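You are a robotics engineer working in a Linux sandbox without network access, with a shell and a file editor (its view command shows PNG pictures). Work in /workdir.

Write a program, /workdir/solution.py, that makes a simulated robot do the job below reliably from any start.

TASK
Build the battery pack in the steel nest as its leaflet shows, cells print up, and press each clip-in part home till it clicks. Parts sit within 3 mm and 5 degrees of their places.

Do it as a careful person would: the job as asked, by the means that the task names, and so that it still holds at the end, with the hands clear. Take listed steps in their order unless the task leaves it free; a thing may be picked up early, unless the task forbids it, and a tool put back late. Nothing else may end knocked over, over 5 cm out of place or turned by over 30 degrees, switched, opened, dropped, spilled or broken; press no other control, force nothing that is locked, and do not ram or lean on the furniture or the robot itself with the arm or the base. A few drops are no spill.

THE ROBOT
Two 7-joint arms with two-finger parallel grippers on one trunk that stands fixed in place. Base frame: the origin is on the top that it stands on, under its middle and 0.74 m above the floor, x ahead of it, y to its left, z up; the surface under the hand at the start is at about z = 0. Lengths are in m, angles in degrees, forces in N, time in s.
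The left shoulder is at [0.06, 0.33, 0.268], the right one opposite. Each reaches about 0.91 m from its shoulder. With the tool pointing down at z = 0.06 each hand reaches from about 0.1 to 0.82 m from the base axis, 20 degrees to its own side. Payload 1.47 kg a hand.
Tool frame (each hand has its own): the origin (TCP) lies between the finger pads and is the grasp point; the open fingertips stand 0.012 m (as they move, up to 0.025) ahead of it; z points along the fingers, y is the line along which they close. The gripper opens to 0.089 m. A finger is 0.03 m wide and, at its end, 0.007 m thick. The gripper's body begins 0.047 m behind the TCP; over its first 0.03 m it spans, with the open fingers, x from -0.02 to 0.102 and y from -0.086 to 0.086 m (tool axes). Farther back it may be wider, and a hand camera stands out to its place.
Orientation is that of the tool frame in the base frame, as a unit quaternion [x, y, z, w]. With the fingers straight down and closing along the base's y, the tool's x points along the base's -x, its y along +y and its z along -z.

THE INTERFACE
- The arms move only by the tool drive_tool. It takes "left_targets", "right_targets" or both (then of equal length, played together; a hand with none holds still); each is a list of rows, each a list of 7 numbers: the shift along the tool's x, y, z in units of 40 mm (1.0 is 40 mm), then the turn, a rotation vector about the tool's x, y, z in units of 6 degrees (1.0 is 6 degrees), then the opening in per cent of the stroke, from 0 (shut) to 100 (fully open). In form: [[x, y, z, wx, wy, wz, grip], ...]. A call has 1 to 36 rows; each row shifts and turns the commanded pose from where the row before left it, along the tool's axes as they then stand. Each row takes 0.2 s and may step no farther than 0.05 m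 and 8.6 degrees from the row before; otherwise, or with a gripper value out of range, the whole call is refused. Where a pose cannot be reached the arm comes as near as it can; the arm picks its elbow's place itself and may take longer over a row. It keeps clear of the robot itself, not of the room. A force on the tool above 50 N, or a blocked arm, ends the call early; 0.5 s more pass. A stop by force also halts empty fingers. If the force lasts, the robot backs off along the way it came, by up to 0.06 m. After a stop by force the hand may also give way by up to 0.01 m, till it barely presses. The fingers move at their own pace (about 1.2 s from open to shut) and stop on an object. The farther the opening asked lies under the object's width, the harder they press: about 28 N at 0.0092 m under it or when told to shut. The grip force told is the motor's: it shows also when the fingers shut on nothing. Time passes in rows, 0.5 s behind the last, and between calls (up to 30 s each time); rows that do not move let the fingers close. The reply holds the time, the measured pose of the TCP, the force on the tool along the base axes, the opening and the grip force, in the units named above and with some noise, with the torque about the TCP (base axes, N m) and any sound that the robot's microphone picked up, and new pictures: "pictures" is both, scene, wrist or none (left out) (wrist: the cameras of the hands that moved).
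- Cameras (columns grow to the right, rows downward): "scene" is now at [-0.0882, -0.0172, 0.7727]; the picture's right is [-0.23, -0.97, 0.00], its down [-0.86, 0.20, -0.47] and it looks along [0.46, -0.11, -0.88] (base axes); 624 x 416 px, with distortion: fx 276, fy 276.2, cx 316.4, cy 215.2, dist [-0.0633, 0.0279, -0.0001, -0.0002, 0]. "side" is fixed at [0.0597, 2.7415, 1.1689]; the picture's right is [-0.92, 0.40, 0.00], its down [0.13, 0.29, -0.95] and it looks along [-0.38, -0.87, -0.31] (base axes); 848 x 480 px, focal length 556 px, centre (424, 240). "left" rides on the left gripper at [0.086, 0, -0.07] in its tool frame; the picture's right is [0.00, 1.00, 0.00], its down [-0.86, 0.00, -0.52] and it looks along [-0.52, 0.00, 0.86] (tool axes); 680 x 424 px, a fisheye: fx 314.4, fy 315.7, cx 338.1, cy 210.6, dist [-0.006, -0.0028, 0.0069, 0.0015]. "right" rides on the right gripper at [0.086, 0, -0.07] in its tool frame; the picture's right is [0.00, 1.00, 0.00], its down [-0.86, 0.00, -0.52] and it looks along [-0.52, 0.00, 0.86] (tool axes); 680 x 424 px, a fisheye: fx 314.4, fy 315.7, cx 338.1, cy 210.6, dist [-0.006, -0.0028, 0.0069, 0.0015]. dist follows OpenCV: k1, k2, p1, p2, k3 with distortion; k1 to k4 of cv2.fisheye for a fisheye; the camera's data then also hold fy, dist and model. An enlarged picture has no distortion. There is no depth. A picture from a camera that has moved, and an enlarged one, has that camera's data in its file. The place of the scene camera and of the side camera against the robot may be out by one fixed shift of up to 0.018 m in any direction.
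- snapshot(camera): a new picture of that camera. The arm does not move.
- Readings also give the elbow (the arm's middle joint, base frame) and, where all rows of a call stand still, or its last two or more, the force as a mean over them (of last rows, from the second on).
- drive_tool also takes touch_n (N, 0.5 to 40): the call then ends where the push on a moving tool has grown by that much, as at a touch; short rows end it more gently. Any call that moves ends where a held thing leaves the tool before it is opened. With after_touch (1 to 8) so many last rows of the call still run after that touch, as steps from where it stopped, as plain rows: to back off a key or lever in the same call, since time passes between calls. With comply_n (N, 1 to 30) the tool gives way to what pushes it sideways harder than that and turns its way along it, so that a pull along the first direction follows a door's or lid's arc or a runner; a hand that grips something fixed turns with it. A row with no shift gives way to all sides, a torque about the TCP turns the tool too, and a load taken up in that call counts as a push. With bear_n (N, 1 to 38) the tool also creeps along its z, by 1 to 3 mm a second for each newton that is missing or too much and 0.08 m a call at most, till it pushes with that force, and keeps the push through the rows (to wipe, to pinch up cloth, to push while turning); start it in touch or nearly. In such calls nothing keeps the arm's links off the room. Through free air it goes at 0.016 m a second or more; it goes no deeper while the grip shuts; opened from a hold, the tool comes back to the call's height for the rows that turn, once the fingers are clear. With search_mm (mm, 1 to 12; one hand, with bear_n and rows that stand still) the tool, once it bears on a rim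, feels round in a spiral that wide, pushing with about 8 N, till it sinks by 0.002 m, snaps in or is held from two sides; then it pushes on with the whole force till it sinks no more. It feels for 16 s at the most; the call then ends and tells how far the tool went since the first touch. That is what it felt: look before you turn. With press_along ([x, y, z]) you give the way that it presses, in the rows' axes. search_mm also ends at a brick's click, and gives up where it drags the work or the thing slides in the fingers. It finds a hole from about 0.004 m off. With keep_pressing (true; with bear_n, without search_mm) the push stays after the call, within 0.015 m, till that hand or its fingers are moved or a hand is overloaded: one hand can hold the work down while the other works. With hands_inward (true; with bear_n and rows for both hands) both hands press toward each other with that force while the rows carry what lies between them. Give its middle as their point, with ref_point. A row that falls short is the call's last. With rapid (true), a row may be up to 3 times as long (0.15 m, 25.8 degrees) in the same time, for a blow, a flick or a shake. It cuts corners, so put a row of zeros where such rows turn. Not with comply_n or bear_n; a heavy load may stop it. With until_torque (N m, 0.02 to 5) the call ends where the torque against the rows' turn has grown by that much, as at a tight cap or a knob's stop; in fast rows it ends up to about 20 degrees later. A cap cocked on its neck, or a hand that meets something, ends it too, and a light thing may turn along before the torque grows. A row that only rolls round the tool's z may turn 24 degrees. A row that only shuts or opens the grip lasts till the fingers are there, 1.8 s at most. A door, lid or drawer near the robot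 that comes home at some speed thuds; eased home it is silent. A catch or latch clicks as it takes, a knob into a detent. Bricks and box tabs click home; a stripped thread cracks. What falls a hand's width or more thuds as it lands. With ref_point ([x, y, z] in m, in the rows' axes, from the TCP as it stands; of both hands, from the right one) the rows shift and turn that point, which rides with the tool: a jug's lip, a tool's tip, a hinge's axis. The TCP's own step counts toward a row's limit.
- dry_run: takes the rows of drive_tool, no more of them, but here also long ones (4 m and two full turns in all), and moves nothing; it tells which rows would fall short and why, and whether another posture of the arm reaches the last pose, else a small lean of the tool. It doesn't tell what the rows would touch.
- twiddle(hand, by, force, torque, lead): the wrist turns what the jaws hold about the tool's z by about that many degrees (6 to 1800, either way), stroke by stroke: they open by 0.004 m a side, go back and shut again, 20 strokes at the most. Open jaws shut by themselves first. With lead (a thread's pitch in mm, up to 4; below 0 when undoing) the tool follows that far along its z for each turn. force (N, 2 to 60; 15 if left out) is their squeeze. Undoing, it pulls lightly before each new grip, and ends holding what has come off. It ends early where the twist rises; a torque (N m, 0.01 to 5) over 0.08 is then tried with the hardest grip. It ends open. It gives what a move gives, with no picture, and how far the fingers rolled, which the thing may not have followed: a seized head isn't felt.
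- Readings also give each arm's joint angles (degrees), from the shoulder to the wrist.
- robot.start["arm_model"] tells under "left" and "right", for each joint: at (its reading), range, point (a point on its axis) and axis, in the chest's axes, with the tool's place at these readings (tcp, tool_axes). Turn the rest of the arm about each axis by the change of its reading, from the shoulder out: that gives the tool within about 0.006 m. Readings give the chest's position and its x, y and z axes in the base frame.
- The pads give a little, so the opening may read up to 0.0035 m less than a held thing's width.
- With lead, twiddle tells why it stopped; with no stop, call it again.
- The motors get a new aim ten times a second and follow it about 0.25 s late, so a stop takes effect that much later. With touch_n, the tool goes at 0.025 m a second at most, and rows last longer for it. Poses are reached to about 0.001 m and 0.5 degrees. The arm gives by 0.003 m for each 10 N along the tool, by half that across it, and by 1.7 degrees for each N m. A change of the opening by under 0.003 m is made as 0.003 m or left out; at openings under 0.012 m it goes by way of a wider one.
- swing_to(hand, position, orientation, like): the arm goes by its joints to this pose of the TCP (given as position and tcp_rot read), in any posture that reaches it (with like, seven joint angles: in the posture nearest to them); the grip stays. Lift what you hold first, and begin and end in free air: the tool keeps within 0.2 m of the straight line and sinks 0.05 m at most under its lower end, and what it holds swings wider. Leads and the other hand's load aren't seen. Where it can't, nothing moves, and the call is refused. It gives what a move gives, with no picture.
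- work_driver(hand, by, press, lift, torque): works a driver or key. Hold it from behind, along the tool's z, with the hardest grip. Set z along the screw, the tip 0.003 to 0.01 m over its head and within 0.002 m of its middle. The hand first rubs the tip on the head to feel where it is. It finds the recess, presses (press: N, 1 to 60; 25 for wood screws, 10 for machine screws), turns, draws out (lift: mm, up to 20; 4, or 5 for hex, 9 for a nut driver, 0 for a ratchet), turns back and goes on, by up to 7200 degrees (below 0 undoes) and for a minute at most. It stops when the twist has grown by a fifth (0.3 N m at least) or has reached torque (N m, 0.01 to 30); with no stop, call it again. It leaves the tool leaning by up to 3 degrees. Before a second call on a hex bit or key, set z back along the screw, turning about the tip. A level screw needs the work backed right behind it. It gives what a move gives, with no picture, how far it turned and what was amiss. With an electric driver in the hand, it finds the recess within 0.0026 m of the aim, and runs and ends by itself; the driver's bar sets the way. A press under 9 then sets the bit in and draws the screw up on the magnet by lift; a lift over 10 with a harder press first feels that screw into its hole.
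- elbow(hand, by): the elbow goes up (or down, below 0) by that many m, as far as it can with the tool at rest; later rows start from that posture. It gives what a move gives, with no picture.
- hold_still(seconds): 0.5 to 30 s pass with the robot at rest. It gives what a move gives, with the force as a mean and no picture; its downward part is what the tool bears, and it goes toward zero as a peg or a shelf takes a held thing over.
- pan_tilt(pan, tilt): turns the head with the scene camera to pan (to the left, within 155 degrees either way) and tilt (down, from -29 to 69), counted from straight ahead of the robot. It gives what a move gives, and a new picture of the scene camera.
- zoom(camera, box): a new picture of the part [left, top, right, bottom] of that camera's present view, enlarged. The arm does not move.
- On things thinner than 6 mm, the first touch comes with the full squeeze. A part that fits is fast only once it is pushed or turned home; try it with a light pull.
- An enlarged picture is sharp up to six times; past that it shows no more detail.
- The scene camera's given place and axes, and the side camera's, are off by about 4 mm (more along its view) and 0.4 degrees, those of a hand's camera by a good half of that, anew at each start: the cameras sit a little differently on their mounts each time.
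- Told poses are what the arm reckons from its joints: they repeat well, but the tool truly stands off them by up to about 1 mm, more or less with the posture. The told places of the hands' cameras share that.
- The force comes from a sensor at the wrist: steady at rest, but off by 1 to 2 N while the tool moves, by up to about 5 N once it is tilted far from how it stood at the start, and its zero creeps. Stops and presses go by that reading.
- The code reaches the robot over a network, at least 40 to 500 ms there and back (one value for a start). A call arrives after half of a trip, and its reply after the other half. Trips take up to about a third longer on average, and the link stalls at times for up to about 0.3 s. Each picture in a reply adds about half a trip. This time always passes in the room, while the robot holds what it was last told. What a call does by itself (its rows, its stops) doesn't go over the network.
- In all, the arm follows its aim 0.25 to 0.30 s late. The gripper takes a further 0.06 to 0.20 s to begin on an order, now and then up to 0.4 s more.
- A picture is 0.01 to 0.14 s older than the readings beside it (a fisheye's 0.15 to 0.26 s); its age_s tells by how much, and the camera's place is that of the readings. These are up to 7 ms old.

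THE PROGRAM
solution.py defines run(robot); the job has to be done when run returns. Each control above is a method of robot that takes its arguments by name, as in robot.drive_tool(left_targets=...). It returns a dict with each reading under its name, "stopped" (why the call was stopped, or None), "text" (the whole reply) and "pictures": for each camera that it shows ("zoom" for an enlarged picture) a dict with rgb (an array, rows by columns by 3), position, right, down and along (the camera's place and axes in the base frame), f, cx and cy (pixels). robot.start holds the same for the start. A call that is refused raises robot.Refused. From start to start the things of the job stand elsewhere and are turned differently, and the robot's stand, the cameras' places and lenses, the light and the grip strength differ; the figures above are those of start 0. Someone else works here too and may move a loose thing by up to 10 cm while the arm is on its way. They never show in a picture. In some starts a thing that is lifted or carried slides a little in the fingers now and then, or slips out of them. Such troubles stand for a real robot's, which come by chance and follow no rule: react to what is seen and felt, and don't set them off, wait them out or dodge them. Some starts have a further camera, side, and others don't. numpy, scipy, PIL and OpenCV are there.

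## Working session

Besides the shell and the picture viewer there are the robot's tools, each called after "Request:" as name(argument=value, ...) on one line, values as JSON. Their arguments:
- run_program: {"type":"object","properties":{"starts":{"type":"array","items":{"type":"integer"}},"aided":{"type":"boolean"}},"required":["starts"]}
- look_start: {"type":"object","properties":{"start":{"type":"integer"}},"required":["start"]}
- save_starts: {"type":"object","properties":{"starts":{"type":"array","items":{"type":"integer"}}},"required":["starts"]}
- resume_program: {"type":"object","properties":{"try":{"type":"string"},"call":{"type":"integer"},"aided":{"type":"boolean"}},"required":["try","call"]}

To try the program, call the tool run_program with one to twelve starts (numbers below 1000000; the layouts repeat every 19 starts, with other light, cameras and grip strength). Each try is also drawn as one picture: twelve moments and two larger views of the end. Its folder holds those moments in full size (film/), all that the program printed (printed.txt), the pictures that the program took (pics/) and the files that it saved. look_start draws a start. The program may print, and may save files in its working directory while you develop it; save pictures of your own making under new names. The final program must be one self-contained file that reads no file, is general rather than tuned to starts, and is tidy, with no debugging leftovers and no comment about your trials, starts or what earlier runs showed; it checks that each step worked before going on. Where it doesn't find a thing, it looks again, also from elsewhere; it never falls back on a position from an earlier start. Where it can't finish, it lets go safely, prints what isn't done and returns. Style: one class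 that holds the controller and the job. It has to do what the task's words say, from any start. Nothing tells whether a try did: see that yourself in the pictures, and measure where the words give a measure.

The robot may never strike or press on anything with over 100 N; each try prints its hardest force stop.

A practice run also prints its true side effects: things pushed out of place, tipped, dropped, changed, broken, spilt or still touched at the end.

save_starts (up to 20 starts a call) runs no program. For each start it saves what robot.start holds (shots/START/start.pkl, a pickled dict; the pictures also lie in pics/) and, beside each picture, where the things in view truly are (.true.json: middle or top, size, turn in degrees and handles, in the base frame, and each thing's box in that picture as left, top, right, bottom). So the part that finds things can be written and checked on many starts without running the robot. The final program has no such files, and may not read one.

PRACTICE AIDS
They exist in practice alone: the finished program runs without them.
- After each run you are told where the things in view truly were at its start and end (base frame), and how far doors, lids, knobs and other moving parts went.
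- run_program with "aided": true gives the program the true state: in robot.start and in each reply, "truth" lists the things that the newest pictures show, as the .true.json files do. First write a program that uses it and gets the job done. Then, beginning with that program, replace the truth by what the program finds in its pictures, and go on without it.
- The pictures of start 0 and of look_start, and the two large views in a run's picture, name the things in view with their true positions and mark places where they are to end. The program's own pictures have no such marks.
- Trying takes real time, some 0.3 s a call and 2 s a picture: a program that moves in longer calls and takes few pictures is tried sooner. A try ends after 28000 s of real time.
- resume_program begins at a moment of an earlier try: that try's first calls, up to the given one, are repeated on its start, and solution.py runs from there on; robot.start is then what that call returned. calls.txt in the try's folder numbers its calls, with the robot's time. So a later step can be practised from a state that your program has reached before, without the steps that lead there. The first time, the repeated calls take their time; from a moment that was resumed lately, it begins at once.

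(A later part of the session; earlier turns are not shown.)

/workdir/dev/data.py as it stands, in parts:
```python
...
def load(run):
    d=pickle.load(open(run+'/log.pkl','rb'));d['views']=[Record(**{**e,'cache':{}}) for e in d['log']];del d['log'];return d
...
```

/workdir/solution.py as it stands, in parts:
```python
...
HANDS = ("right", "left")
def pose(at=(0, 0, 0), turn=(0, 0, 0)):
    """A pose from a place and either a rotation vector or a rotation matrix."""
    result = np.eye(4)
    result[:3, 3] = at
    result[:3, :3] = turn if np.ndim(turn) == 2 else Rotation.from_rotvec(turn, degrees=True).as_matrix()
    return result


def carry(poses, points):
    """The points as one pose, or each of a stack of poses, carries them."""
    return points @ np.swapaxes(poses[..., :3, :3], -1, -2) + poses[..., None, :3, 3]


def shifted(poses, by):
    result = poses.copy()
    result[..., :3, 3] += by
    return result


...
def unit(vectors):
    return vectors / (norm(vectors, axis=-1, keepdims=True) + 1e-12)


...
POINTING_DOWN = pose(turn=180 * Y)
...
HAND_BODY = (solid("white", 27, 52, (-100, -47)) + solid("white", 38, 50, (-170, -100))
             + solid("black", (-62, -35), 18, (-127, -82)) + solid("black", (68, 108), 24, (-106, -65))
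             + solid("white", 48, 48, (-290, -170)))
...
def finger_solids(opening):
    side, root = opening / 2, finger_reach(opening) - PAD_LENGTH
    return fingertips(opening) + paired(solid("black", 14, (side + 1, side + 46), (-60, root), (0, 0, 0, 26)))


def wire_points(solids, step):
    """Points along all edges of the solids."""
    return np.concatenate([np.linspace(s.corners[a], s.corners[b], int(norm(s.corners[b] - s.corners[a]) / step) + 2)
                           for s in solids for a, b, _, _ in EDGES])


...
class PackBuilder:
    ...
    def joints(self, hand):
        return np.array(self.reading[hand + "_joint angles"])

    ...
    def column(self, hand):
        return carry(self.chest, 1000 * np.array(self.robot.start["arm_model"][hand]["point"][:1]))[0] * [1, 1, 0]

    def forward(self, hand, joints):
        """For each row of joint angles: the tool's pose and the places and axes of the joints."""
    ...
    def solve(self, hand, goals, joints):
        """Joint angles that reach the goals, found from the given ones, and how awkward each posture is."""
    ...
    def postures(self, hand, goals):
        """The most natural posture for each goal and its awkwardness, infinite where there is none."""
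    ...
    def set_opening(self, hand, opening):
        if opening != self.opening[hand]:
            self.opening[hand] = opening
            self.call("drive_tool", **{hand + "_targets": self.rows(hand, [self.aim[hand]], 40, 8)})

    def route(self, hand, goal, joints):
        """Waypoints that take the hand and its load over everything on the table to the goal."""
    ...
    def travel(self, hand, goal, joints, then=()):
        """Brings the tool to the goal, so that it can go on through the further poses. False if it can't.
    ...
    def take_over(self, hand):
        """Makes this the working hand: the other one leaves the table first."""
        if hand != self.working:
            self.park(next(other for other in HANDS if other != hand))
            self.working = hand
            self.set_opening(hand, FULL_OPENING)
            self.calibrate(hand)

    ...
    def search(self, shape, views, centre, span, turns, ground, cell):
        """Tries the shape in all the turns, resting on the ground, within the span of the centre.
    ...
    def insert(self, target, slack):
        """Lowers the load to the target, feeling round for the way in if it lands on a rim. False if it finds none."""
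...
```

```bash
cd /workdir/dev; sed -n '/^install(tab bridge/,$p' ../runs/017_start55/log.txt | grep -v "dry:\|travel(" | sed -e 's/^ *//' -e 's/  */ /g' | cut -c1-230 | head -70;  sed -n '1,/^install(chassis/p' ../runs/017_start55/log.txt | grep -v "dry:\|travel(" | grep "spot\|survey\|locate" | sed -e 's/^ *//' -e 's/  */ /g' | cut -c1-130; sed -n '/^install(cell/,/^install(tab bridge/p' ../runs/017_start55/log.txt | tail -8 | cut -c1-200; grep -c "dry:" ../runs/017_start*/log.txt
```

```text
install(tab bridge) @294 t551
locate(tab bridge) @294 t551
park(right) -> True
fit calibrate o043 e0.77 c1.00 ev0.57 st1 [-894.8 -99.2 322.9]r[173.8 46.1 0.1] d[-0. -0. 0.]
park(left) -> False
fit calibrate o044 e0.77 c1.00 ev0.56 st0 [ 534.6 -108.2 323.8]r[179.9 -0.7 0.1] d[-0. 0. -0.]
identify o045 e0.88 c0.96 ev0.97 st6 [ 34.8 -198.2 -2.1]r[ 47.8 81.1 -46.6] mk-0.0
identify o046 e0.87 c0.95 ev0.96 st2 [ 34.6 -198. -2.3]r[ 90.6 -53.4 90.2] mk0.9
<locate -> True [ 34.6 -198. -2.9]r[ 90.3 -52.8 90.3]
best_plan(tab bridge) -> right rough cost10.7 w24.0 lean20/20 tip[ 0.6 -3. 11.6]
pick(tab bridge) @440 t660
#441 drive {} p[ -24. -221.6 50.3] F[1.1 1.4 0.9] gap30.8 g0 
<pick -> False
locate(tab bridge) @443 t670
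#464 drive {} p[ 137. -196.6 117.2] F[ 1.1 -0.4 -0.2] gap88.8 g0 stopped in row 10 (left hand): the force on the tool passed its limit at 59 N (the readings are from after the stop) (hand on the other arm); the commanded pose is n
#472 drive {} p[ 100. -209. 164.] F[ 2. -0.8 -0.1] gap88.8 g0 stopped in row 4 (left hand): the force on the tool passed its limit at 56 N (the readings are from after the stop) (hand on the other arm); the commanded pose is now t
#474 drive {} p[ 126.7 -206.4 110.5] F[0.6 1. 0.9] gap88.8 g0 stopped in row 5 (left hand): the force on the tool passed its limit at 53 N (the readings are from after the stop) (hand on the other arm); the commanded pose is now t
park(right) -> True
fit calibrate o047 e0.69 c0.57 ev0.47 st1 [ -22.5 -179.1 34. ]r[141.9 9.2 26.6] d[ 0. 0. -0.]
identify o048 e0.54 c0.77 ev0.40 st8 [ 34.2 -197.9 -1. ]r[ 43. 72.4 -49.2] mk-0.0
identify o049 e0.77 c0.85 ev0.80 st6 [ 34.6 -199. -2.3]r[ 47.5 81. -47.5] mk-0.0
identify o050 e0.85 c0.95 ev0.95 st0 [ 34.7 -198.9 -2.2]r[ 90.2 -53.2 89.6] mk-0.5
identify o051 e0.83 c0.97 ev0.93 st7 [ 34.8 -198.5 -2. ]r[ 90.3 -53.5 89.7] mk-1.0
<locate -> True [ 34.8 -198.5 -2.9]r[ 89.9 -53.2 89.9]
best_plan(tab bridge) -> right rough cost11.5 w29.0 lean20/20 tip[ 2.4 0. 17.1]
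pick(tab bridge) @571 t782
park(left) -> False
fit calibrate o052 e0.77 c1.00 ev0.57 st0 [ 535. -108.1 324.8]r[ 46.8 173.6 0.3] d[-0. -0. -0.]
#583 drive {} p[ 164.6 -714.8 331.9] F[ 0.3 0. -0.2] gap36.3 g0 
<pick -> False
locate(tab bridge) @584 t794
identify o053 e0.75 c0.82 ev0.76 st2 [ 33.8 -197.4 -2.3]r[ 47.7 81.6 -47.2] mk-0.0
#623 drive {} p[ 189. -150.3 193.3] F[22.9 -6.4 6.9] gap88.3 g0 stopped in row 10 (left hand): the arm was blocked (hand on the other arm); the commanded pose is now the measured one 
park(right) -> True
fit calibrate o054 e0.76 c0.99 ev0.55 st0 [ 14.1 -91.7 162.9]r[-98.7 -54.3 -47.9] d[-0. -0. 0.]
#648 drive {} p[ 171.3 -192.6 171.6] F[-0.3 -0.3 -0.1] gap88.8 g0 stopped in row 7 (left hand): the arm was blocked (arm near the robot's body); the commanded pose is now the measured one 
identify o055 e0.75 c0.82 ev0.76 st2 [ 33.8 -197.5 -2.3]r[ 47.7 81.6 -47.2] mk-0.0
park(left) -> False
fit calibrate o056 e0.78 c0.99 ev0.57 st0 [ 534.8 -107.4 323.1]r[ 90.1 155.6 0.3] d[-0. -0. -0.]
identify o057 e0.75 c0.82 ev0.76 st2 [ 33.8 -197.5 -2.3]r[ 47.7 81.6 -47.2] mk-0.0
park(right) -> True
fit calibrate o058 e0.77 c1.00 ev0.56 st0 [ 12.9 -98.6 164.9]r[-68.6 -62.2 -56.7] d[ 0. -0. -0.]
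identify o059 e0.75 c0.82 ev0.76 st2 [ 33.8 -197.5 -2.3]r[ 47.7 81.6 -47.2] mk-0.0
<locate -> True [ 33.8 -197.5 -2.9]r[ 47.3 80.7 -47.3]
best_plan(tab bridge) -> right rough cost11.6 w29.0 lean20/20 tip[-2.4 -0. 17.1]
pick(tab bridge) @753 t929
park(left) -> False
fit calibrate o060 e0.78 c1.00 ev0.58 st0 [ 534.8 -107.3 322.9]r[ 47.4 173.6 0.3] d[ 0. -0. -0.]
#765 drive {} p[ 165.3 -714.6 330. ] F[ 0.4 -0.4 0. ] gap35.7 g0 
<pick -> False
locate(tab bridge) @766 t938
#780 drive {} p[ 159.1 -192.5 144.7] F[-0.6 -0.9 -1.4] gap88.8 g0 stopped in row 11 (right hand): the force on the tool passed its limit at 60 N (the readings are from after the stop) (hand on the other arm); the commanded pose is
#782 drive {} p[ 141.7 -186.5 112.1] F[ 2. -0.8 1.5] gap89.2 g1 stopped in row 6 (right hand): the force on the tool passed its limit at 50 N (the readings are from after the stop) (hand on the other arm); the commanded pose is no
park(right) -> False
fit calibrate o061 e0.42 c0.88 ev0.15 st1 [ 1.3 -133.9 119.6]r[-74.1 -57.1 -49. ] d[-0. 0. -0.]
park(left) -> False
fit calibrate o062 e0.81 c0.84 ev0.61 st0 [ 6.8 -128.6 104.7]r[ 117.4 -108.4 54.4] d[-0. -0. 0.]
identify o063 e0.88 c0.94 ev1.04 st2 [ 33.7 -197.4 -1.3]r[ 91. -53.4 89.9] mk1.0
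<locate -> True [ 33.7 -197.4 -2.9]r[ 90.3 -52.8 90.3]
best_plan(tab bridge) -> right rough cost10.7 w24.0 lean20/20 tip[ 0.6 -3. 11.6]
pick(tab bridge) @842 t1000
#843 drive {} p[ 125.9 -201.7 75.2] F[ 0.6 -0.4 0.3] gap31.3 g0 
<pick -> False
locate(tab bridge) @844 t1005
identify o064 e0.91 c0.90 ev1.04 st3 [ 33.8 -197.5 -1.5]r[ 47.6 81.5 -47.4] mk-0.0
park(right) -> True
fit calibrate o065 e0.80 c0.39 ev0.60 st0 [ 39.5 -292.5 42.8]r[-90.7 -90.4 -52.1] d[-0. 0. -0.]
identify o066 e0.87 c0.93 ev0.94 st5 [ 34.3 -197.8 -1.2]r[ 90.9 -53.1 89.7] mk1.0
<locate -> True [ 34.3 -197.8 -2.9]r[ 90.2 -52.9 90.2]
best_plan(tab bridge) -> right rough cost10.7 w24.0 lean20/20 tip[ 0.6 -3. 11.6]
survey([chassis,protection board,cell,spacer pad,cell,tab bridge,terminal block,fuse,cover,terminal cap]) @20 t26
spot(protection board) -> True [160.5 177.7 8. ]r[ 1.6 2. -0.1]
spot(cell) -> True [159.8 28.7 2.4]r[-0.7 -1.8 -0.6]
spot(spacer pad) -> True [ 85.9 163.3 3.8]r[ -67.5 -165.5 -0.5]
spot(cell) -> True [ 284.1 -157. 9.7]r[ 1.5 8.2 -41.3]
spot(fuse) -> True [285.8 120. 3. ]r[-92.7 11.4 12.2]
spot(cover) -> True [-205.1 71.4 0.4]r[0.1 0.6 0.3]
spot(terminal cap) -> True [287.5 71.2 -2.4]r[ 0.1 27.3 -24.1]
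spot(chassis) -> True [-177.1 -91.3 3.9]r[ 2.6 -5.4 122.9]
spot(terminal block) -> True [242.9 48.7 11.2]r[ 116.8 24.6 -112.8]
spot(tab bridge) -> False [ 33.6 -197.6 -2.1]r[ 76.9 -39.7 95.3]
<survey -> [tab bridge]
locate(tab bridge) @44 t144
<locate -> True [ 34.4 -198. -2.9]r[ 90.3 -52.8 90.3]
      #282 drive {'touch_n': 4.0} p[ 271.  -155.    72.4] F[ 0.1 -0.3  1.3] gap36.1 g16 TOUCH 
      feel(right) -> 1.50
  inspect(cell) @284 t538
    fit inspect o041 e0.81 c0.96 ev0.82 st0 [-0. -0. -0.]r[-0.  0.  0.] d[-0.  0. -0.]
    fit inspect o042 e0.86 c0.81 ev0.79 st1 [-28.3   0.7  38.4]r[-0.3  0.1 -0.2] d[0.7 0.3 1.6]
  <inspect -> None [-0.3  0.7  1.6]r[-0.3  0.1 -0.2] off1.0,1.8
<install -> True
install(tab bridge) @294 t551
../runs/017_start39/log.txt:14
../runs/017_start41/log.txt:7
../runs/017_start42/log.txt:6
../runs/017_start45/log.txt:18
../runs/017_start47/log.txt:9
../runs/017_start48/log.txt:55
../runs/017_start49/log.txt:5
../runs/017_start52/log.txt:2
../runs/017_start54/log.txt:10
../runs/017_start55/log.txt:692
```

View /workdir/runs/017_start55/film.png

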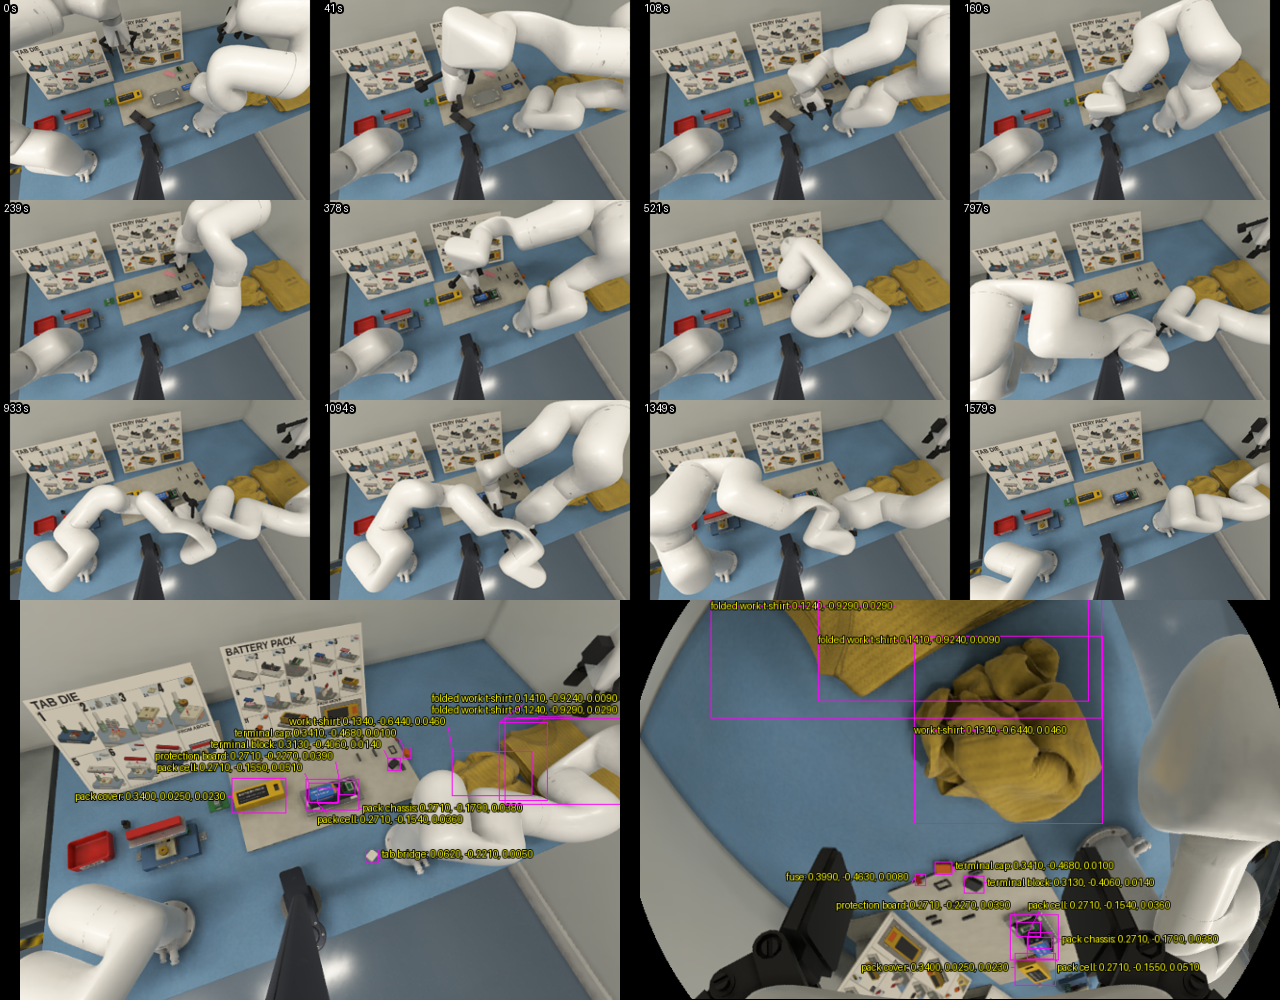

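```bash
cd /workdir/dev; grep -n -A4 "pick(tab bridge)" ../runs/017_start55/log.txt | grep -v "fit calib" | sed -e 's/  */ /g' | cut -c1-150 | head -30; grep -B8 "<pick -> False" ../runs/017_start55/log.txt | grep dry | cut -c1-120 | head -20;  sed -n '436,446p' ../runs/017_start55/calls.txt | cut -c1-300
python - <<'E'
import pickle,numpy as np
s=pickle.load(open('/workdir/runs/017_start55/start.pkl','rb'))
for h in ('right','left'):
    m=s['arm_model'][h]; print(h, m['range'], np.round(m['point'],3).tolist(), m['at'])
E
grep -h "dry:" ../runs/017_start{39,41,42,45,47,48,49,52,54}/log.txt | sed -e "s/.*row [0-9]*: //" -e "s/; short.*//" -e "s/(1 is.*//" | sort | uniq -c | sort -rn
```

```text
304: pick(tab bridge) @440 t660
305- #441 drive {} p[ -24. -221.6 50.3] F[1.1 1.4 0.9] gap30.8 g0 
306- travel(right) -> False
307- <pick -> False
308- locate(tab bridge) @443 t670
--
432: pick(tab bridge) @571 t782
433- #572 dry: 'row 1: the arm would meet the other arm; short by 0.1 m and 0.0 degree'
434- #573 dry: 'row 1: the arm would meet the other arm; short by 0.291 m and 0.0 degr'
435- #574 dry: 'row 1: the arm would meet the other arm; short by 0.291 m and 0.0 degr'
436- travel(left) -> False
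--
678: pick(tab bridge) @753 t929
679- #754 dry: 'row 1: the arm would meet the other arm; short by 0.041 m and 0.0 degr'
680- #755 dry: 'row 1: the arm would meet the other arm; short by 0.188 m and 0.0 degr'
681- #756 dry: 'row 1: the arm would meet the other arm; short by 0.188 m and 0.0 degr'
682- travel(left) -> False
--
796: pick(tab bridge) @842 t1000
797- #843 drive {} p[ 125.9 -201.7 75.2] F[ 0.6 -0.4 0.3] gap31.3 g0 
798- #844 dry: 'row 4: the arm would meet the other arm; short by 0.003 m and 4.0 degr'
799- travel(right) -> False
800- <pick -> False
--
848: pick(tab bridge) @882 t1051
849- #883 dry: "row 6: the arm would meet the robot's body; short by 0.015 m and 3.0 d"
850- #884 dry: 'row 1: the arm would meet the other arm; short by 0.129 m and 0.0 degr'
851- #885 dry: 'row 1: the arm would meet the other arm; short by 0.129 m and 0.0 degr'
852- travel(left) -> False
--
    #432 dry: "row 8: the arm would meet the robot's body; short by 0.02 m and 5.0 de"
    #435 dry: "row 20: the arm would meet the robot's body; short by 0.26 m and 0.0 d"
    #579 dry: 'row 1: the arm would meet the other arm; short by 0.291 m and 0.0 degr'
    #580 dry: 'row 1: the arm would meet the other arm; short by 0.291 m and 0.0 degr'
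    #584 dry: 'row 4: the arm would meet the other arm; short by 0.007 m and 3.0 degr'
    #761 dry: 'row 1: the arm would meet the other arm; short by 0.188 m and 0.0 degr'
    #762 dry: 'row 1: the arm would meet the other arm; short by 0.188 m and 0.0 degr'
    #766 dry: 'row 5: the arm would meet the other arm; short by 0.027 m and 11.0 deg'
    #844 dry: 'row 4: the arm would meet the other arm; short by 0.003 m and 4.0 degr'
    #895 dry: "row 14: the arm would meet the robot's body; short by 0.019 m and 11.0"
    #898 dry: 'row 27: the arm would meet the other arm; short by 0.299 m and 0.0 deg'
    #900 dry: 'row 2: the arm would meet the other arm; short by 0.299 m and 0.0 degr'
    #947 dry: 'row 1: the arm would meet the other arm; short by 0.187 m and 0.0 degr'
    #948 dry: 'row 1: the arm would meet the other arm; short by 0.187 m and 0.0 degr'
    #952 dry: 'row 7: the arm would meet the other arm; short by 0.019 m and 10.0 deg'
    #1028 dry: 'row 1: the arm would meet the other arm; short by 0.161 m and 0.0 degr'
    #1029 dry: 'row 1: the arm would meet the other arm; short by 0.161 m and 0.0 degr'
    #1033 dry: 'row 11: the arm would meet the other arm; short by 0.022 m and 2.0 deg'
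    #1101 dry: 'row 1: the arm would meet the other arm; short by 0.166 m and 0.0 degr'
    #1102 dry: 'row 1: the arm would meet the other arm; short by 0.166 m and 0.0 degr'
436 653.7 s swing_to
437 654.0 s dry_run
438 660.5 s drive_tool
439 661.8 s hold_still
440 662.1 s zoom
441 670.6 s drive_tool
442 670.9 s dry_run
443 677.8 s drive_tool
444 680.0 s drive_tool
445 680.3 s dry_run
446 680.6 s dry_run
right [[-175.0, 175.0], [-116.0, 118.0], [-175.0, 175.0], [-3.0, 181.0], [-175.0, 175.0], [-95.0, 178.0], [-175.0, 175.0]] [[0.06, -0.33, 0.0], [0.06, -0.33, 0.0], [-0.025, -0.211, 0.254], [0.012, -0.239, 0.279], [0.278, -0.468, 0.283], [0.278, -0.468, 0.283], [0.335, -0.519, 0.186]] [-54.53, -29.85, 15.71, 131.13, 7.95, 77.79, 137.4]
left [[-175.0, 175.0], [-116.0, 118.0], [-175.0, 175.0], [-3.0, 181.0], [-175.0, 175.0], [-95.0, 178.0], [-175.0, 175.0]] [[0.06, 0.33, 0.0], [0.06, 0.33, 0.0], [0.112, 0.306, 0.287], [0.15, 0.271, 0.278], [0.407, 0.034, 0.249], [0.407, 0.034, 0.249], [0.462, -0.018, 0.152]] [25.03, 11.24, 17.63, 96.71, -3.62, 72.68, -136.64]
     46 the arm would meet the robot's body
     23 joint 1, 6 at its end 
     18 joint 4 at its end 
     15 the arm would meet the other arm
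      7 joint 2, 4 at its end 
      4 joint 6, 7 at its end 
      3 joint 3, 7 at its end 
      3 joint 1 at its end 
      2 joint 7 at its end 
      1 the arm is stretched
      1 joint 5, 6 at its end 
      1 joint 3 at its end 
      1 joint 1, 5 at its end 
      1 joint 1, 4 at its end 
```

```bash
cd /workdir/dev; cat mk.py; cat t_reach.py | head -50; python - <<'E'
import json,glob,numpy as np,pickle
rows={}
for d in sorted(glob.glob('/workdir/shots/*')):
    try: s=int(d.split('/')[-1])
    except: continue
    th={}
    for f in glob.glob(d+'/pics/*.true.json'):
        j=json.load(open(f)); j=j.get('things',j) if isinstance(j,dict) else j
        for t in j:
            c=t.get('centre') or t.get('middle') or t.get('top')
            if c and any(k in t['name'] for k in('pack','board','pad','bridge','block','fuse','cap','nest')) and 'leaflet' not in t['name']: th[t['name']+str(round(c[0],2))]=(t['name'],1000*np.array(c))
    rows.setdefault(s%19,{}).update(th)
for k in sorted(rows):
    near=[(n,np.round(c[:2]).tolist(),int(np.hypot(c[0]-60,c[1]+330))) for n,c in rows[k].values() if np.hypot(c[0]-60,c[1]+330)<175 or c[0]<110]
    print(k,len(rows[k]),[np.round(c[:2]).tolist() for n,c in rows[k].values() if 'nest' in n][:1],near)
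E
```

```text
"""mk.py [plain] [state.pkl] : builds solution.py"""
import sys,glob
src=''.join(open(f).read() for f in sorted(glob.glob('/workdir/dev/src/*.py')))
if 'plain' not in sys.argv:
    st=[a for a in sys.argv[1:] if a.endswith('.pkl')]
    src+=f"\n_VERBOSE={'v' in sys.argv}\n_KEEP={'keep' in sys.argv}\n_RESUME={__import__('os').path.abspath(st[0]) if st else ''!r}\n"+open('/workdir/dev/harness.py').read()
    if st:
        import pickle;print('resume at call',pickle.load(open(st[0],'rb'))[1])
compile(src,'solution.py','exec');open('/workdir/solution.py','w').write(src)
def run(robot):
    import time
    np.set_printoptions(suppress=True,linewidth=200,precision=0)
    b=PackBuilder(robot);h='right'
    b.take_over(h)
    print('left',b.tool('left')[:3,3],b.joints('left'))
    b.nest=pose((270,-80,8),-90*Z);b.opening[h]=40
    G=pose((330,-330,200),90*Z)@POINTING_DOWN
    q,c=b.postures(h,G[None]);print(b.travel(h,G,q[0]),q,c,b.joints(h))
    for r in (105,125,150,180,215):
      for lean,d in ((0,0),(20,0),(45,0),(20,90),(45,90),(20,180)):
        out=[];t=time.time()
        for yaw in ((0,90,180,270) if lean==0 else (d,d+180)):
            az=pose(b.column(h),40*Z)
            G=az@pose((r,0,26))@pose(turn=d*Z)@pose(turn=lean*Y)@pose(turn=(yaw-d)*Z)@POINTING_DOWN
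            H=shifted(G,40*Z)
            q,c=b.postures(h,G[None])
            if not np.isfinite(c[0]): out.append(f'{yaw}:noik');continue
            path=b.route(h,H,q[0])+[G]
            try: txt=robot.dry_run(right_targets=b.rows(h,path,1000,170))['text']
            except robot.Refused as e: txt=str(e)
            out.append(f"{yaw}:c{c[0]:.1f} q{q[0]} "+('OK' if 'fall short' not in txt else f'FAIL/{len(path)} '+txt[28:40]+'..'+txt[-150:]))
        print(r,lean,d,round(time.time()-t,1));print('   '+'\n   '.join(out))
0 12 [[270.0, -80.0]] [('tab bridge', [127.0, -209.0], 138)]
1 12 [[270.0, -80.0]] []
2 12 [[270.0, -80.0]] []
3 12 [[270.0, -130.0]] [('pack cell', [112.0, -194.0], 145), ('tab bridge', [232.0, -301.0], 174)]
4 12 [[270.0, -80.0]] []
5 10 [] [('pack cell', [171.0, -458.0], 169), ('tab bridge', [73.0, -489.0], 159)]
6 12 [[220.0, -130.0]] [('pack cell', [165.0, -260.0], 126), ('tab bridge', [140.0, -392.0], 101)]
7 12 [[270.0, -80.0]] [('pack cell', [136.0, -211.0], 141), ('tab bridge', [195.0, -313.0], 136)]
8 12 [[270.0, -80.0]] [('pack cell', [20.0, -196.0], 139), ('tab bridge', [94.0, -121.0], 211)]
9 10 [] [('pack cell', [46.0, -575.0], 245), ('tab bridge', [31.0, -445.0], 118)]
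10 12 [[270.0, -80.0]] [('pack cell', [48.0, -168.0], 162)]
11 12 [[270.0, -130.0]] [('pack cell', [213.0, -339.0], 153), ('tab bridge', [129.0, -225.0], 125)]
12 12 [[270.0, -80.0]] [('pack cell', [149.0, -250.0], 119), ('tab bridge', [172.0, -368.0], 118)]
13 12 [[270.0, -80.0]] []
14 12 [[270.0, -80.0]] [('pack cell', [185.0, -233.0], 158), ('tab bridge', [199.0, -401.0], 156)]
15 10 [] [('pack cell', [151.0, -473.0], 169), ('tab bridge', [99.0, -583.0], 255)]
16 12 [[270.0, -80.0]] []
17 10 [] [('pack cell', [108.0, -468.0], 146), ('tab bridge', [62.0, -221.0], 109)]
18 10 [] [('tab bridge', [62.0, -479.0], 149), ('terminal block', [179.0, -304.0], 121)]
```

```bash
cd /workdir/dev; cat > t_body.py <<'E'
def run(robot):
    import pickle
    np.set_printoptions(suppress=True,linewidth=200,precision=0)
    b=PackBuilder(robot);h='right'
    b.take_over(h)
    b.nest=pose((270,-180,8),-90*Z);b.set_opening(h,30)
    rng=np.random.default_rng(0);out=[]
    for bearing in (0,60,100,-80):
        az=pose(b.column(h),bearing*Z)
        G=az@pose((300,0,200))@POINTING_DOWN if abs(bearing)<70 else pose(b.column(h),np.sign(bearing)*55*Z)@pose((300,0,200))@POINTING_DOWN
        q,c=b.postures(h,G[None]);print(b.travel(h,G,q[0]),q,c,b.joints(h))
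        for n in range(150):
            lean=rng.choice([0,10,20,30,45,60]);d=rng.uniform(-110,110);yaw=rng.uniform(0,360);z=rng.choice([20,20,20,60,120,200])
            R=pose(turn=d*Z)@pose(turn=lean*Y)@pose(turn=(yaw-d)*Z)@POINTING_DOWN
            rs=np.arange(235,55,-7.5)
            line=[az@pose((r,0,z))@R for r in rs]
            q,c=b.postures(h,line[0][None])
            if not np.isfinite(c[0]): continue
            path=b.route(h,line[0],q[0])
            path=[path[k] for k in np.unique(np.linspace(0,len(path)-2,10).astype(int))]
            rows=b.rows(h,path+line,1000,170)
            try: txt=robot.dry_run(right_targets=rows)['text']
            except robot.Refused as e: txt='REFUSED '+str(e)
            out.append(dict(bearing=bearing,lean=lean,d=d,yaw=yaw,z=z,path=path,line=line,q=q[0],q0=b.joints(h),text=txt))
    pickle.dump((dict(robot.start,pictures={k:{a:v for a,v in p.items()} for k,p in robot.start['pictures'].items() if k in HANDS}),out),open('body.pkl','wb'))
    for o in out[:3]+out[150:152]: print(o['text'][:600])
E
python mk.py plain; cat t_body.py >> ../solution.py
```

```text
(no output)
```

Request:
run_program(starts=[55], aided=true)

```text
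start 55: the program ran to its end; ended at 229 s after 613 calls; force stops 0; side effects: none; picture: runs/018_start55/film.png
truly, at the start (base frame, m): pack chassis middle [0.177, -0.005, 0.022], turned 33.0 degrees; pack cell middle [0.108, -0.468, 0.005], turned -131.0 degrees; spacer pad middle [0.433, -0.265, 0.01], turned 46.0 degrees; pack cell middle [0.299, -0.341, 0.013], turned -90.0 degrees; protection board middle [0.447, -0.34, 0.021], turned -90.0 degrees; tab bridge middle [0.062, -0.221, 0.005], turned 30.0 degrees; terminal block middle [0.313, -0.406, 0.014], turned -156.0 degrees; fuse middle [0.399, -0.463, 0.009], turned -90.0 degrees; pack cover middle [0.34, 0.025, 0.023], turned -90.0 degrees; terminal cap middle [0.34, -0.469, 0.011], turned -117.0 degrees; pack leaflet middle [0.626, -0.201, 0.133], turned -93.0 degrees; new anvil middle [0.365, 0.15, 0.019], turned -90.0 degrees; anvil holder middle [0.365, 0.15, 0.005], turned -90.0 degrees; pack kit board middle [0.335, -0.18, 0.008], turned -90.0 degrees; work t-shirt middle [0.134, -0.644, 0.046], its own corners (two of the hem, then the upper outer ends) [[0.092, -0.741, 0.002], [0.11, -0.71, 0.002], [0.174, -0.741, 0.031], [0.16, -0.739, 0.004]], the middle of its top edge [0.156, -0.585, 0.079], 12% lying open; assembly nest middle [0.27, -0.18, 0.018], turned -90.0 degrees
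truly, at the end (base frame, m): pack chassis middle [0.177, -0.005, 0.022], turned 33.0 degrees; pack cell middle [0.108, -0.468, 0.005], turned -131.0 degrees; spacer pad middle [0.433, -0.265, 0.01], turned 46.0 degrees; pack cell middle [0.299, -0.341, 0.013], turned -90.0 degrees; protection board middle [0.447, -0.34, 0.021], turned -90.0 degrees; tab bridge middle [0.062, -0.221, 0.005], turned 30.0 degrees; terminal block middle [0.313, -0.406, 0.014], turned -156.0 degrees; fuse middle [0.399, -0.463, 0.009], turned -90.0 degrees; pack cover middle [0.34, 0.025, 0.023], turned -90.0 degrees; terminal cap middle [0.34, -0.469, 0.011], turned -117.0 degrees; work t-shirt middle [0.134, -0.644, 0.046], its own corners (two of the hem, then the upper outer ends) [[0.092, -0.741, 0.002], [0.11, -0.71, 0.002], [0.174, -0.741, 0.031], [0.16, -0.739, 0.004]], the middle of its top edge [0.156, -0.585, 0.079], 12% lying open; folded work t-shirt middle [0.124, -0.929, 0.029], turned -89.0 degrees; folded work t-shirt middle [0.141, -0.924, 0.009], turned -91.0 degrees; assembly nest middle [0.27, -0.18, 0.018], turned -90.0 degrees
True [[-36. -39.  33. 150.  22.  65. 161.]] [0.] [-40. -40.  36. 150.  24.  67. 158.]
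True [[ 24. -39.  33. 150.  22.  65. 161.]] [0.] [  0. -53.  50. 148.  39.  76. 145.]
True [[ 19. -39.  33. 150.  22.  65. 161.]] [0.] [ -3. -52.  49. 149.  38.  75. 146.]
True [[-91. -39.  33. 150.  22.  65. 161.]] [0.] [-74. -34.  18. 151.  11.  62. 170.]
right hand would fall short: row 27, 28, 29, 30, 31, 32, 33 (row 27: the arm would meet the robot's body; short by 0.005 m and 0.0 degrees; no clear posture reaches the last pose from here)
right hand would fall short: row 17, 19, 20, 21, 22, 23, 24, 25, 26, 27, 28, 29, 30, 31, 32, 33, 34 (row 17: the arm would meet the robot's body; short by 0.007 m and 0.0 degrees; no clear posture reaches the last pose from here)
right hand would fall short: row 28, 29, 30, 31, 32, 33, 34 (row 28: the arm would meet the robot's body; short by 0.006 m and 0.0 degrees; no clear posture reaches the last pose from here)
right hand would fall short: row 27, 28, 29, 30, 31, 32, 33, 34 (row 27: the arm would meet the robot's body; short by 0.004 m and 0.0 degrees; no clear posture reaches the last pose from here)
right hand would fall short: row 23, 25, 26, 27, 28, 29, 30, 31, 32, 33, 34 (row 23: the arm would meet the robot's body; short by 0.007 m and 0.0 degrees; no clear posture reaches the last pose from here)
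```

```bash
cd /workdir/dev; python mk.py plain; cat > b1.py <<'E'
import sys,pickle,re;sys.path.insert(0,'/workdir')
from solution import *
np.set_printoptions(suppress=True,linewidth=200,precision=0)
start,out=pickle.load(open('/workdir/runs/018_start55/body.pkl','rb'))
b=PackBuilder(Record(start=start));h='right';col=b.column(h)
D=[];import collections;why=collections.Counter()
for o in out:
    m=re.search(r"row ([\d, ]+) \(row (\d+): (.*?); short by ([\d.]+) m",o['text'])
    if not m: why[o['text'][:40]]+=1;continue
    rows=[int(x) for x in m.group(1).split(',')];k=int(m.group(2))-1-len(o['path']);why[(m.group(3)[:30],k<1)]+=1
    if k<1 or 'body' not in m.group(3): continue
    T=o['line'][k];T=shifted(T,unit((T[:3,3]-col)*[1,1,0])*1000*float(m.group(4)))
    q,c=b.solve(h,T[None],o['q'][None])
    tool,places,axes=b.forward(h,q)
    res=[]
    for name,pts in [('fing',wire_points(finger_solids(30),8))]+[(f'b{i}',np.vstack([wire_points([s],10)])) for i,s in enumerate(HAND_BODY)]:
        P=carry(T,pts);r=norm((P-col)[:,:2],axis=1);j=np.argmin(r+np.maximum(0,P[:,2]-340));res.append((r[j]+max(0,P[j,2]-340),name,P[j,2]))
    D.append(dict(o,T=T,qq=q[0],places=places[0],res=res,r=norm((T[:3,3]-col)[:2]),gap=rows[-1]-rows[0]+1-len(rows)))
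print(why)
pickle.dump(D,open('body_d.pkl','wb'))
for d in sorted(D,key=lambda d:(d['z'],d['lean']))[::5]:
    m=min(d['res']);w=d['places'][5]-col;w7=d['places'][6]-col
    print(d['z'],d['lean'],int(d['d']),int(d['yaw']),'r',int(d['r']),m[1],int(m[0]),int(m[2]),'wrist',int(norm(w[:2])),int(w[2]),'q',d['qq'],d['gap'])
E
python b1.py
```

```text
Counter({("the arm would meet the robot's", False): 466, ("the arm would meet the robot's", True): 93, ('joint 2, 4 at its end (1 is at', False): 25, ('joint 4, 7 at its end (1 is at', False): 9, ('joint 4 at its end (1 is at th', False): 7})
20 0 68 328 r 196 b3 99 125 wrist 139 266 q [  32.  -32.  -54.  180.  -54.   32. -116.] 1
20 0 51 256 r 196 fing 134 80 wrist 139 266 q [ 32. -32. -54. 180. -54.  32. -44.] 1
20 0 83 31 r 205 b3 106 125 wrist 139 266 q [-23. -25.  39. 180.  39.  25. 125.] 0
20 0 72 188 r 196 b2 133 147 wrist 139 266 q [ 92. -33. -55. 180. -55.  33.  24.] 1
20 0 -6 357 r 196 b3 88 125 wrist 139 266 q [  92.  -32.  -54.  180.  -54.   32. -145.] 1
20 0 -1 128 r 196 b4 129 310 wrist 139 266 q [ 67. -33.  55. 180.  55.  33.  19.] 1
20 0 36 324 r 180 b3 89 125 wrist 139 267 q [-35. -72. -83. 180. -83.  72. -99.] 0
20 0 87 232 r 194 b4 128 309 wrist 139 266 q [-46. -35. -58. 180. -58.  35. -18.] 0
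20 0 -57 220 r 196 b4 129 190 wrist 139 266 q [-48. -33. -55. 180. -55.  33.  -8.] 1
20 10 -72 141 r 188 b2 133 108 wrist 139 273 q [-21. -25.  24. 180.  38.  32.   5.] 0
20 10 -106 156 r 204 b2 134 143 wrist 139 269 q [ 33. -26.  35. 180.  56.  29. -22.] 1
20 10 91 270 r 189 fing 128 80 wrist 139 272 q [ 98. -32. -48. 180. -60.  39. -42.] 0
20 10 -90 120 r 205 b4 140 190 wrist 139 269 q [ 94. -21.   4. 180.  28.  25.  31.] 2
20 10 -104 206 r 203 b4 129 306 wrist 139 269 q [-107.  -26.   34.  180.   55.   29.  -71.] 2
20 10 98 75 r 195 b4 130 310 wrist 139 271 q [-46. -29. -43. 180. -59.  35. 152.] 1
20 20 103 320 r 190 b3 110 56 wrist 139 272 q [ 44. -29. -40. 180. -66.  42. -75.] 0
20 20 42 250 r 129 b0 85 80 wrist 138 277 q [ 42. -32. -41. 180. -41.  52. -28.] 0
20 20 37 2 r 142 b3 57 112 wrist 144 276 q [  69.  -23.    2.  179.  -12.   43. -162.] 0
20 20 74 5 r 159 b3 59 95 wrist 138 275 q [  97.  -27.  -29.  180.  -46.   45. -134.] 0
20 20 -98 358 r 212 b3 100 123 wrist 153 269 q [-85. -18.  -7. 177.  42.  28. 132.] 1
20 20 -27 182 r 97 b2 62 118 wrist 139 274 q [-138.  -83.   85.  180.   74.  100.  -62.] 0
20 20 96 232 r 181 b4 118 180 wrist 138 273 q [-36. -29. -39. 180. -62.  44.  10.] 0
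20 30 48 5 r 139 b3 64 120 wrist 175 270 q [  17.  -13.    2.  173.  -19.   48. -151.] 0
20 30 -20 0 r 128 b3 64 129 wrist 182 271 q [ -8. -12.  -1. 172.   8.  50. 165.] 0
20 30 -44 206 r 91 fing 65 13 wrist 139 271 q [ 16. -25.  28. 180.  29.  55. -71.] 0
20 30 49 171 r 91 b2 64 114 wrist 139 271 q [115. -29. -41. 180. -38.  59.  61.] 0
20 30 10 105 r 108 fing 75 11 wrist 165 271 q [ 64. -16.   1. 175.  -4.  51.  82.] 0
20 30 34 348 r 126 b3 57 122 wrist 173 271 q [ -67.  -14.    1.  173.  -13.   50. -144.] 0
20 30 -78 146 r 114 b2 66 106 wrist 139 271 q [-161.  -43.   63.  180.   63.   73.  -46.] 0
20 30 -4 9 r 115 b3 52 131 wrist 172 271 q [-82. -14.  -0. 173.   2.  51. 167.] 0
20 45 90 15 r 173 b3 73 82 wrist 198 246 q [  37.   -2.    1.  168.  -44.   54. -118.] 0
20 45 -53 56 r 112 fing 79 14 wrist 205 247 q [-29.  -1.  -1. 167.  19.  58.  77.] 0
20 45 60 180 r 89 fing 64 -4 wrist 180 248 q [ 96.  -5.   2. 172. -19.  57.  54.] 0
20 45 59 272 r 106 fing 74 17 wrist 193 247 q [ 93.  -3.   1. 169. -21.  57. -40.] 0
20 45 -104 77 r 137 fing 72 70 wrist 146 246 q [ 53. -10.  -5. 178.  44.  52.  11.] 0
20 45 44 38 r 97 b3 53 140 wrist 203 236 q [-133.  -34.   96.  167.   27.   62.  146.] 0
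20 45 75 161 r 96 b0 66 88 wrist 167 247 q [-37.  -7.   2. 174. -25.  56.  86.] 0
20 60 79 194 r 92 fing 68 -3 wrist 211 209 q [ 54.  11.   1. 164. -24.  64.  63.] 0
20 60 -94 6 r 160 b3 65 55 wrist 225 209 q [-52.  13.   1. 162.  41.  64.  84.] 0
20 60 14 354 r 89 fing 62 15 wrist 263 209 q [  70.   16.    0.  155.   -4.   69. -161.] 0
20 60 -60 163 r 76 fing 45 5 wrist 223 209 q [ 17.  12.  -0. 162.  16.  65. -42.] 0
20 60 -86 307 r 120 b3 47 117 wrist 217 209 q [ 48.  12.  -2. 163.  32.  64. 148.] 0
20 60 -79 348 r 135 b3 65 106 wrist 238 209 q [-128.   14.    1.  159.   30.   66.  116.] 0
20 60 29 2 r 77 fing 47 12 wrist 246 209 q [ -60.   15.    0.  158.   -8.   68. -154.] 0
20 60 -56 259 r 99 fing 65 12 wrist 244 209 q [-117.   14.    0.  158.   18.   67. -133.] 0
20 60 75 105 r 120 fing 88 41 wrist 234 209 q [-33.  13.  -0. 160. -27.  66. 147.] 0
60 10 -67 42 r 181 b3 111 121 wrist 131 313 q [ 39. -42.  19. 180.  29.  49. 110.] 0
60 20 36 237 r 122 b0 81 119 wrist 129 317 q [ 87. -45. -21. 180. -24.  64. -28.] 1
60 20 -36 89 r 119 fing 78 136 wrist 129 318 q [-114.  -48.   30.  180.   31.   68.   56.] 0
60 30 -16 14 r 122 b3 59 168 wrist 178 311 q [ -7. -24.  -1. 171.   5.  63. 155.] 0
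60 30 -77 19 r 128 b3 52 121 wrist 132 309 q [ 53. -40.  17. 180.  33.  67. 104.] 0
60 30 -85 93 r 136 fing 80 119 wrist 132 309 q [-139.  -44.   32.  180.   45.   72.   20.] 0
60 45 0 58 r 120 fing 85 62 wrist 241 288 q [ -0.  -5.  -0. 160.   0.  70. 121.] 0
60 45 -88 50 r 119 b0 68 102 wrist 158 285 q [ 53. -22.  -5. 176.  27.  66.  59.] 0
60 60 69 78 r 214 b0 183 113 wrist 312 247 q [ 94.  13.  -1. 146. -32.  77. 159.] 0
60 60 -82 231 r 105 b0 66 99 wrist 212 248 q [  46.   -0.   -2.  166.   24.   73. -127.] 0
60 60 -78 274 r 116 b0 80 111 wrist 224 248 q [-129.    2.   -2.  163.   25.   73. -166.] 0
120 0 -10 288 r 129 fing 67 180 wrist 97 367 q [ 108. -114.  -48.  180.  -48.  114.  -60.] 0
120 10 -37 63 r 116 fing 65 189 wrist 87 376 q [-32. -81.  26. 180.  27.  91.  85.] 0
120 10 -14 353 r 159 b3 63 202 wrist 126 376 q [ 53. -55.   5. 175.   6.  70. 179.] 0
120 10 2 7 r 153 b3 57 203 wrist 122 376 q [-84. -57.   5. 175.   4.  71. 169.] 0
120 20 70 353 r 159 b3 59 197 wrist 130 370 q [  18.  -53.    3.  175.  -13.   71. -148.] 0
120 20 -10 315 r 104 b3 64 214 wrist 117 377 q [  56.  -59.   -1.  176.    1.   83. -140.] 0
120 20 -65 30 r 115 b3 57 185 wrist 95 372 q [ 76. -68.  -4. 180.  10.  84. 123.] 0
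120 30 105 206 r 128 b2 60 188 wrist 96 368 q [ 82. -83. -34. 180. -46. 110.  54.] 0
120 30 101 304 r 124 fing 61 177 wrist 96 367 q [ -5. -76. -28. 180. -41. 103. -50.] 0
120 45 63 287 r 108 fing 76 106 wrist 187 345 q [ 37. -30.   3. 168. -16.  84. -61.] 0
120 45 -52 177 r 92 fing 65 98 wrist 187 346 q [ 67. -30.  -2. 168.  12.  86. -37.] 0
120 45 -5 264 r 101 fing 69 119 wrist 222 348 q [-83. -21.  -0. 161.   1.  85. -89.] 0
120 60 -59 18 r 101 fing 78 96 wrist 240 308 q [-39. -10.  -2. 160.  16.  89. 111.] 0
120 60 -22 179 r 97 fing 67 114 wrist 267 309 q [ 45.  -5.  -0. 154.   6.  90. -18.] 0
200 0 -24 59 r 121 b1 60 300 wrist 46 446 q [ 59. -86.   1. 171.   1.  95. 119.] 0
200 0 55 178 r 122 b2 61 327 wrist 46 446 q [ 60. -86.   0. 171.   0.  95.   2.] 0
200 0 21 35 r 151 b3 65 305 wrist 76 446 q [-82. -76.   1. 169.   1.  86. 143.] 0
200 0 -91 348 r 175 b3 64 305 wrist 99 446 q [ -78.  -68.   -2.  167.   -1.   80. -167.] 0
200 10 97 94 r 129 fing 67 258 wrist 56 444 q [ 72. -83.   5. 171.  -5.  93.  98.] 0
200 10 11 331 r 136 b3 53 281 wrist 104 456 q [ 103.  -66.   -0.  165.   -2.   91. -149.] 0
200 10 -56 14 r 151 b3 50 274 wrist 104 452 q [ 90. -66.  -1. 166.   6.  87. 154.] 0
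200 20 -102 262 r 134 fing 71 256 wrist 69 437 q [ -25.  -80.   -8.  171.   11.   93. -109.] 0
200 20 85 27 r 156 b3 51 273 wrist 109 443 q [ 78. -65.   7. 167. -12.  87. 175.] 0
200 20 58 87 r 122 fing 74 270 wrist 109 452 q [ 78. -65.   4. 165.  -8.  95. 112.] 0
200 20 -102 292 r 136 b1 71 294 wrist 71 437 q [-104.  -79.   -8.  171.   11.   92. -138.] 0
200 20 94 151 r 118 b1 59 301 wrist 67 442 q [-52. -80.   7. 171. -11.  98.  56.] 0
200 30 -40 65 r 107 fing 74 188 wrist 150 449 q [-20. -52.  -2. 161.   8.  99.  93.] 0
200 30 -5 310 r 105 fing 71 193 wrist 163 451 q [  -2.  -48.   -1.  159.    1.   99. -134.] 0
200 30 86 17 r 167 b3 64 263 wrist 142 437 q [  90.  -54.    5.  164.  -20.   88. -162.] 0
200 30 -74 31 r 115 b3 67 255 wrist 121 443 q [ 66. -61.  -5. 166.  14.  99. 112.] 0
200 45 40 234 r 105 fing 71 198 wrist 208 426 q [ 24. -35.   2. 156. -10. 102. -27.] 0
200 45 -103 23 r 137 b3 57 213 wrist 132 413 q [  6. -57.  -7. 169.  25. 100.  97.] 0
200 45 -18 277 r 102 fing 70 197 wrist 219 427 q [ -91.  -32.   -1.  154.    5.  103. -110.] 0
200 60 -6 328 r 102 fing 70 208 wrist 277 389 q [  -4.  -15.   -0.  148.    2.  107. -153.] 0
200 60 -107 217 r 122 b0 59 230 wrist 165 380 q [  31.  -42.   -7.  168.   26.  106. -115.] 0
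200 60 -51 237 r 103 fing 70 202 wrist 249 387 q [-115.  -21.   -2.  153.   14.  106.  -97.] 0
200 60 -31 98 r 103 fing 71 194 wrist 268 388 q [-101.  -17.   -1.  150.    9.  107.   57.] 0
```

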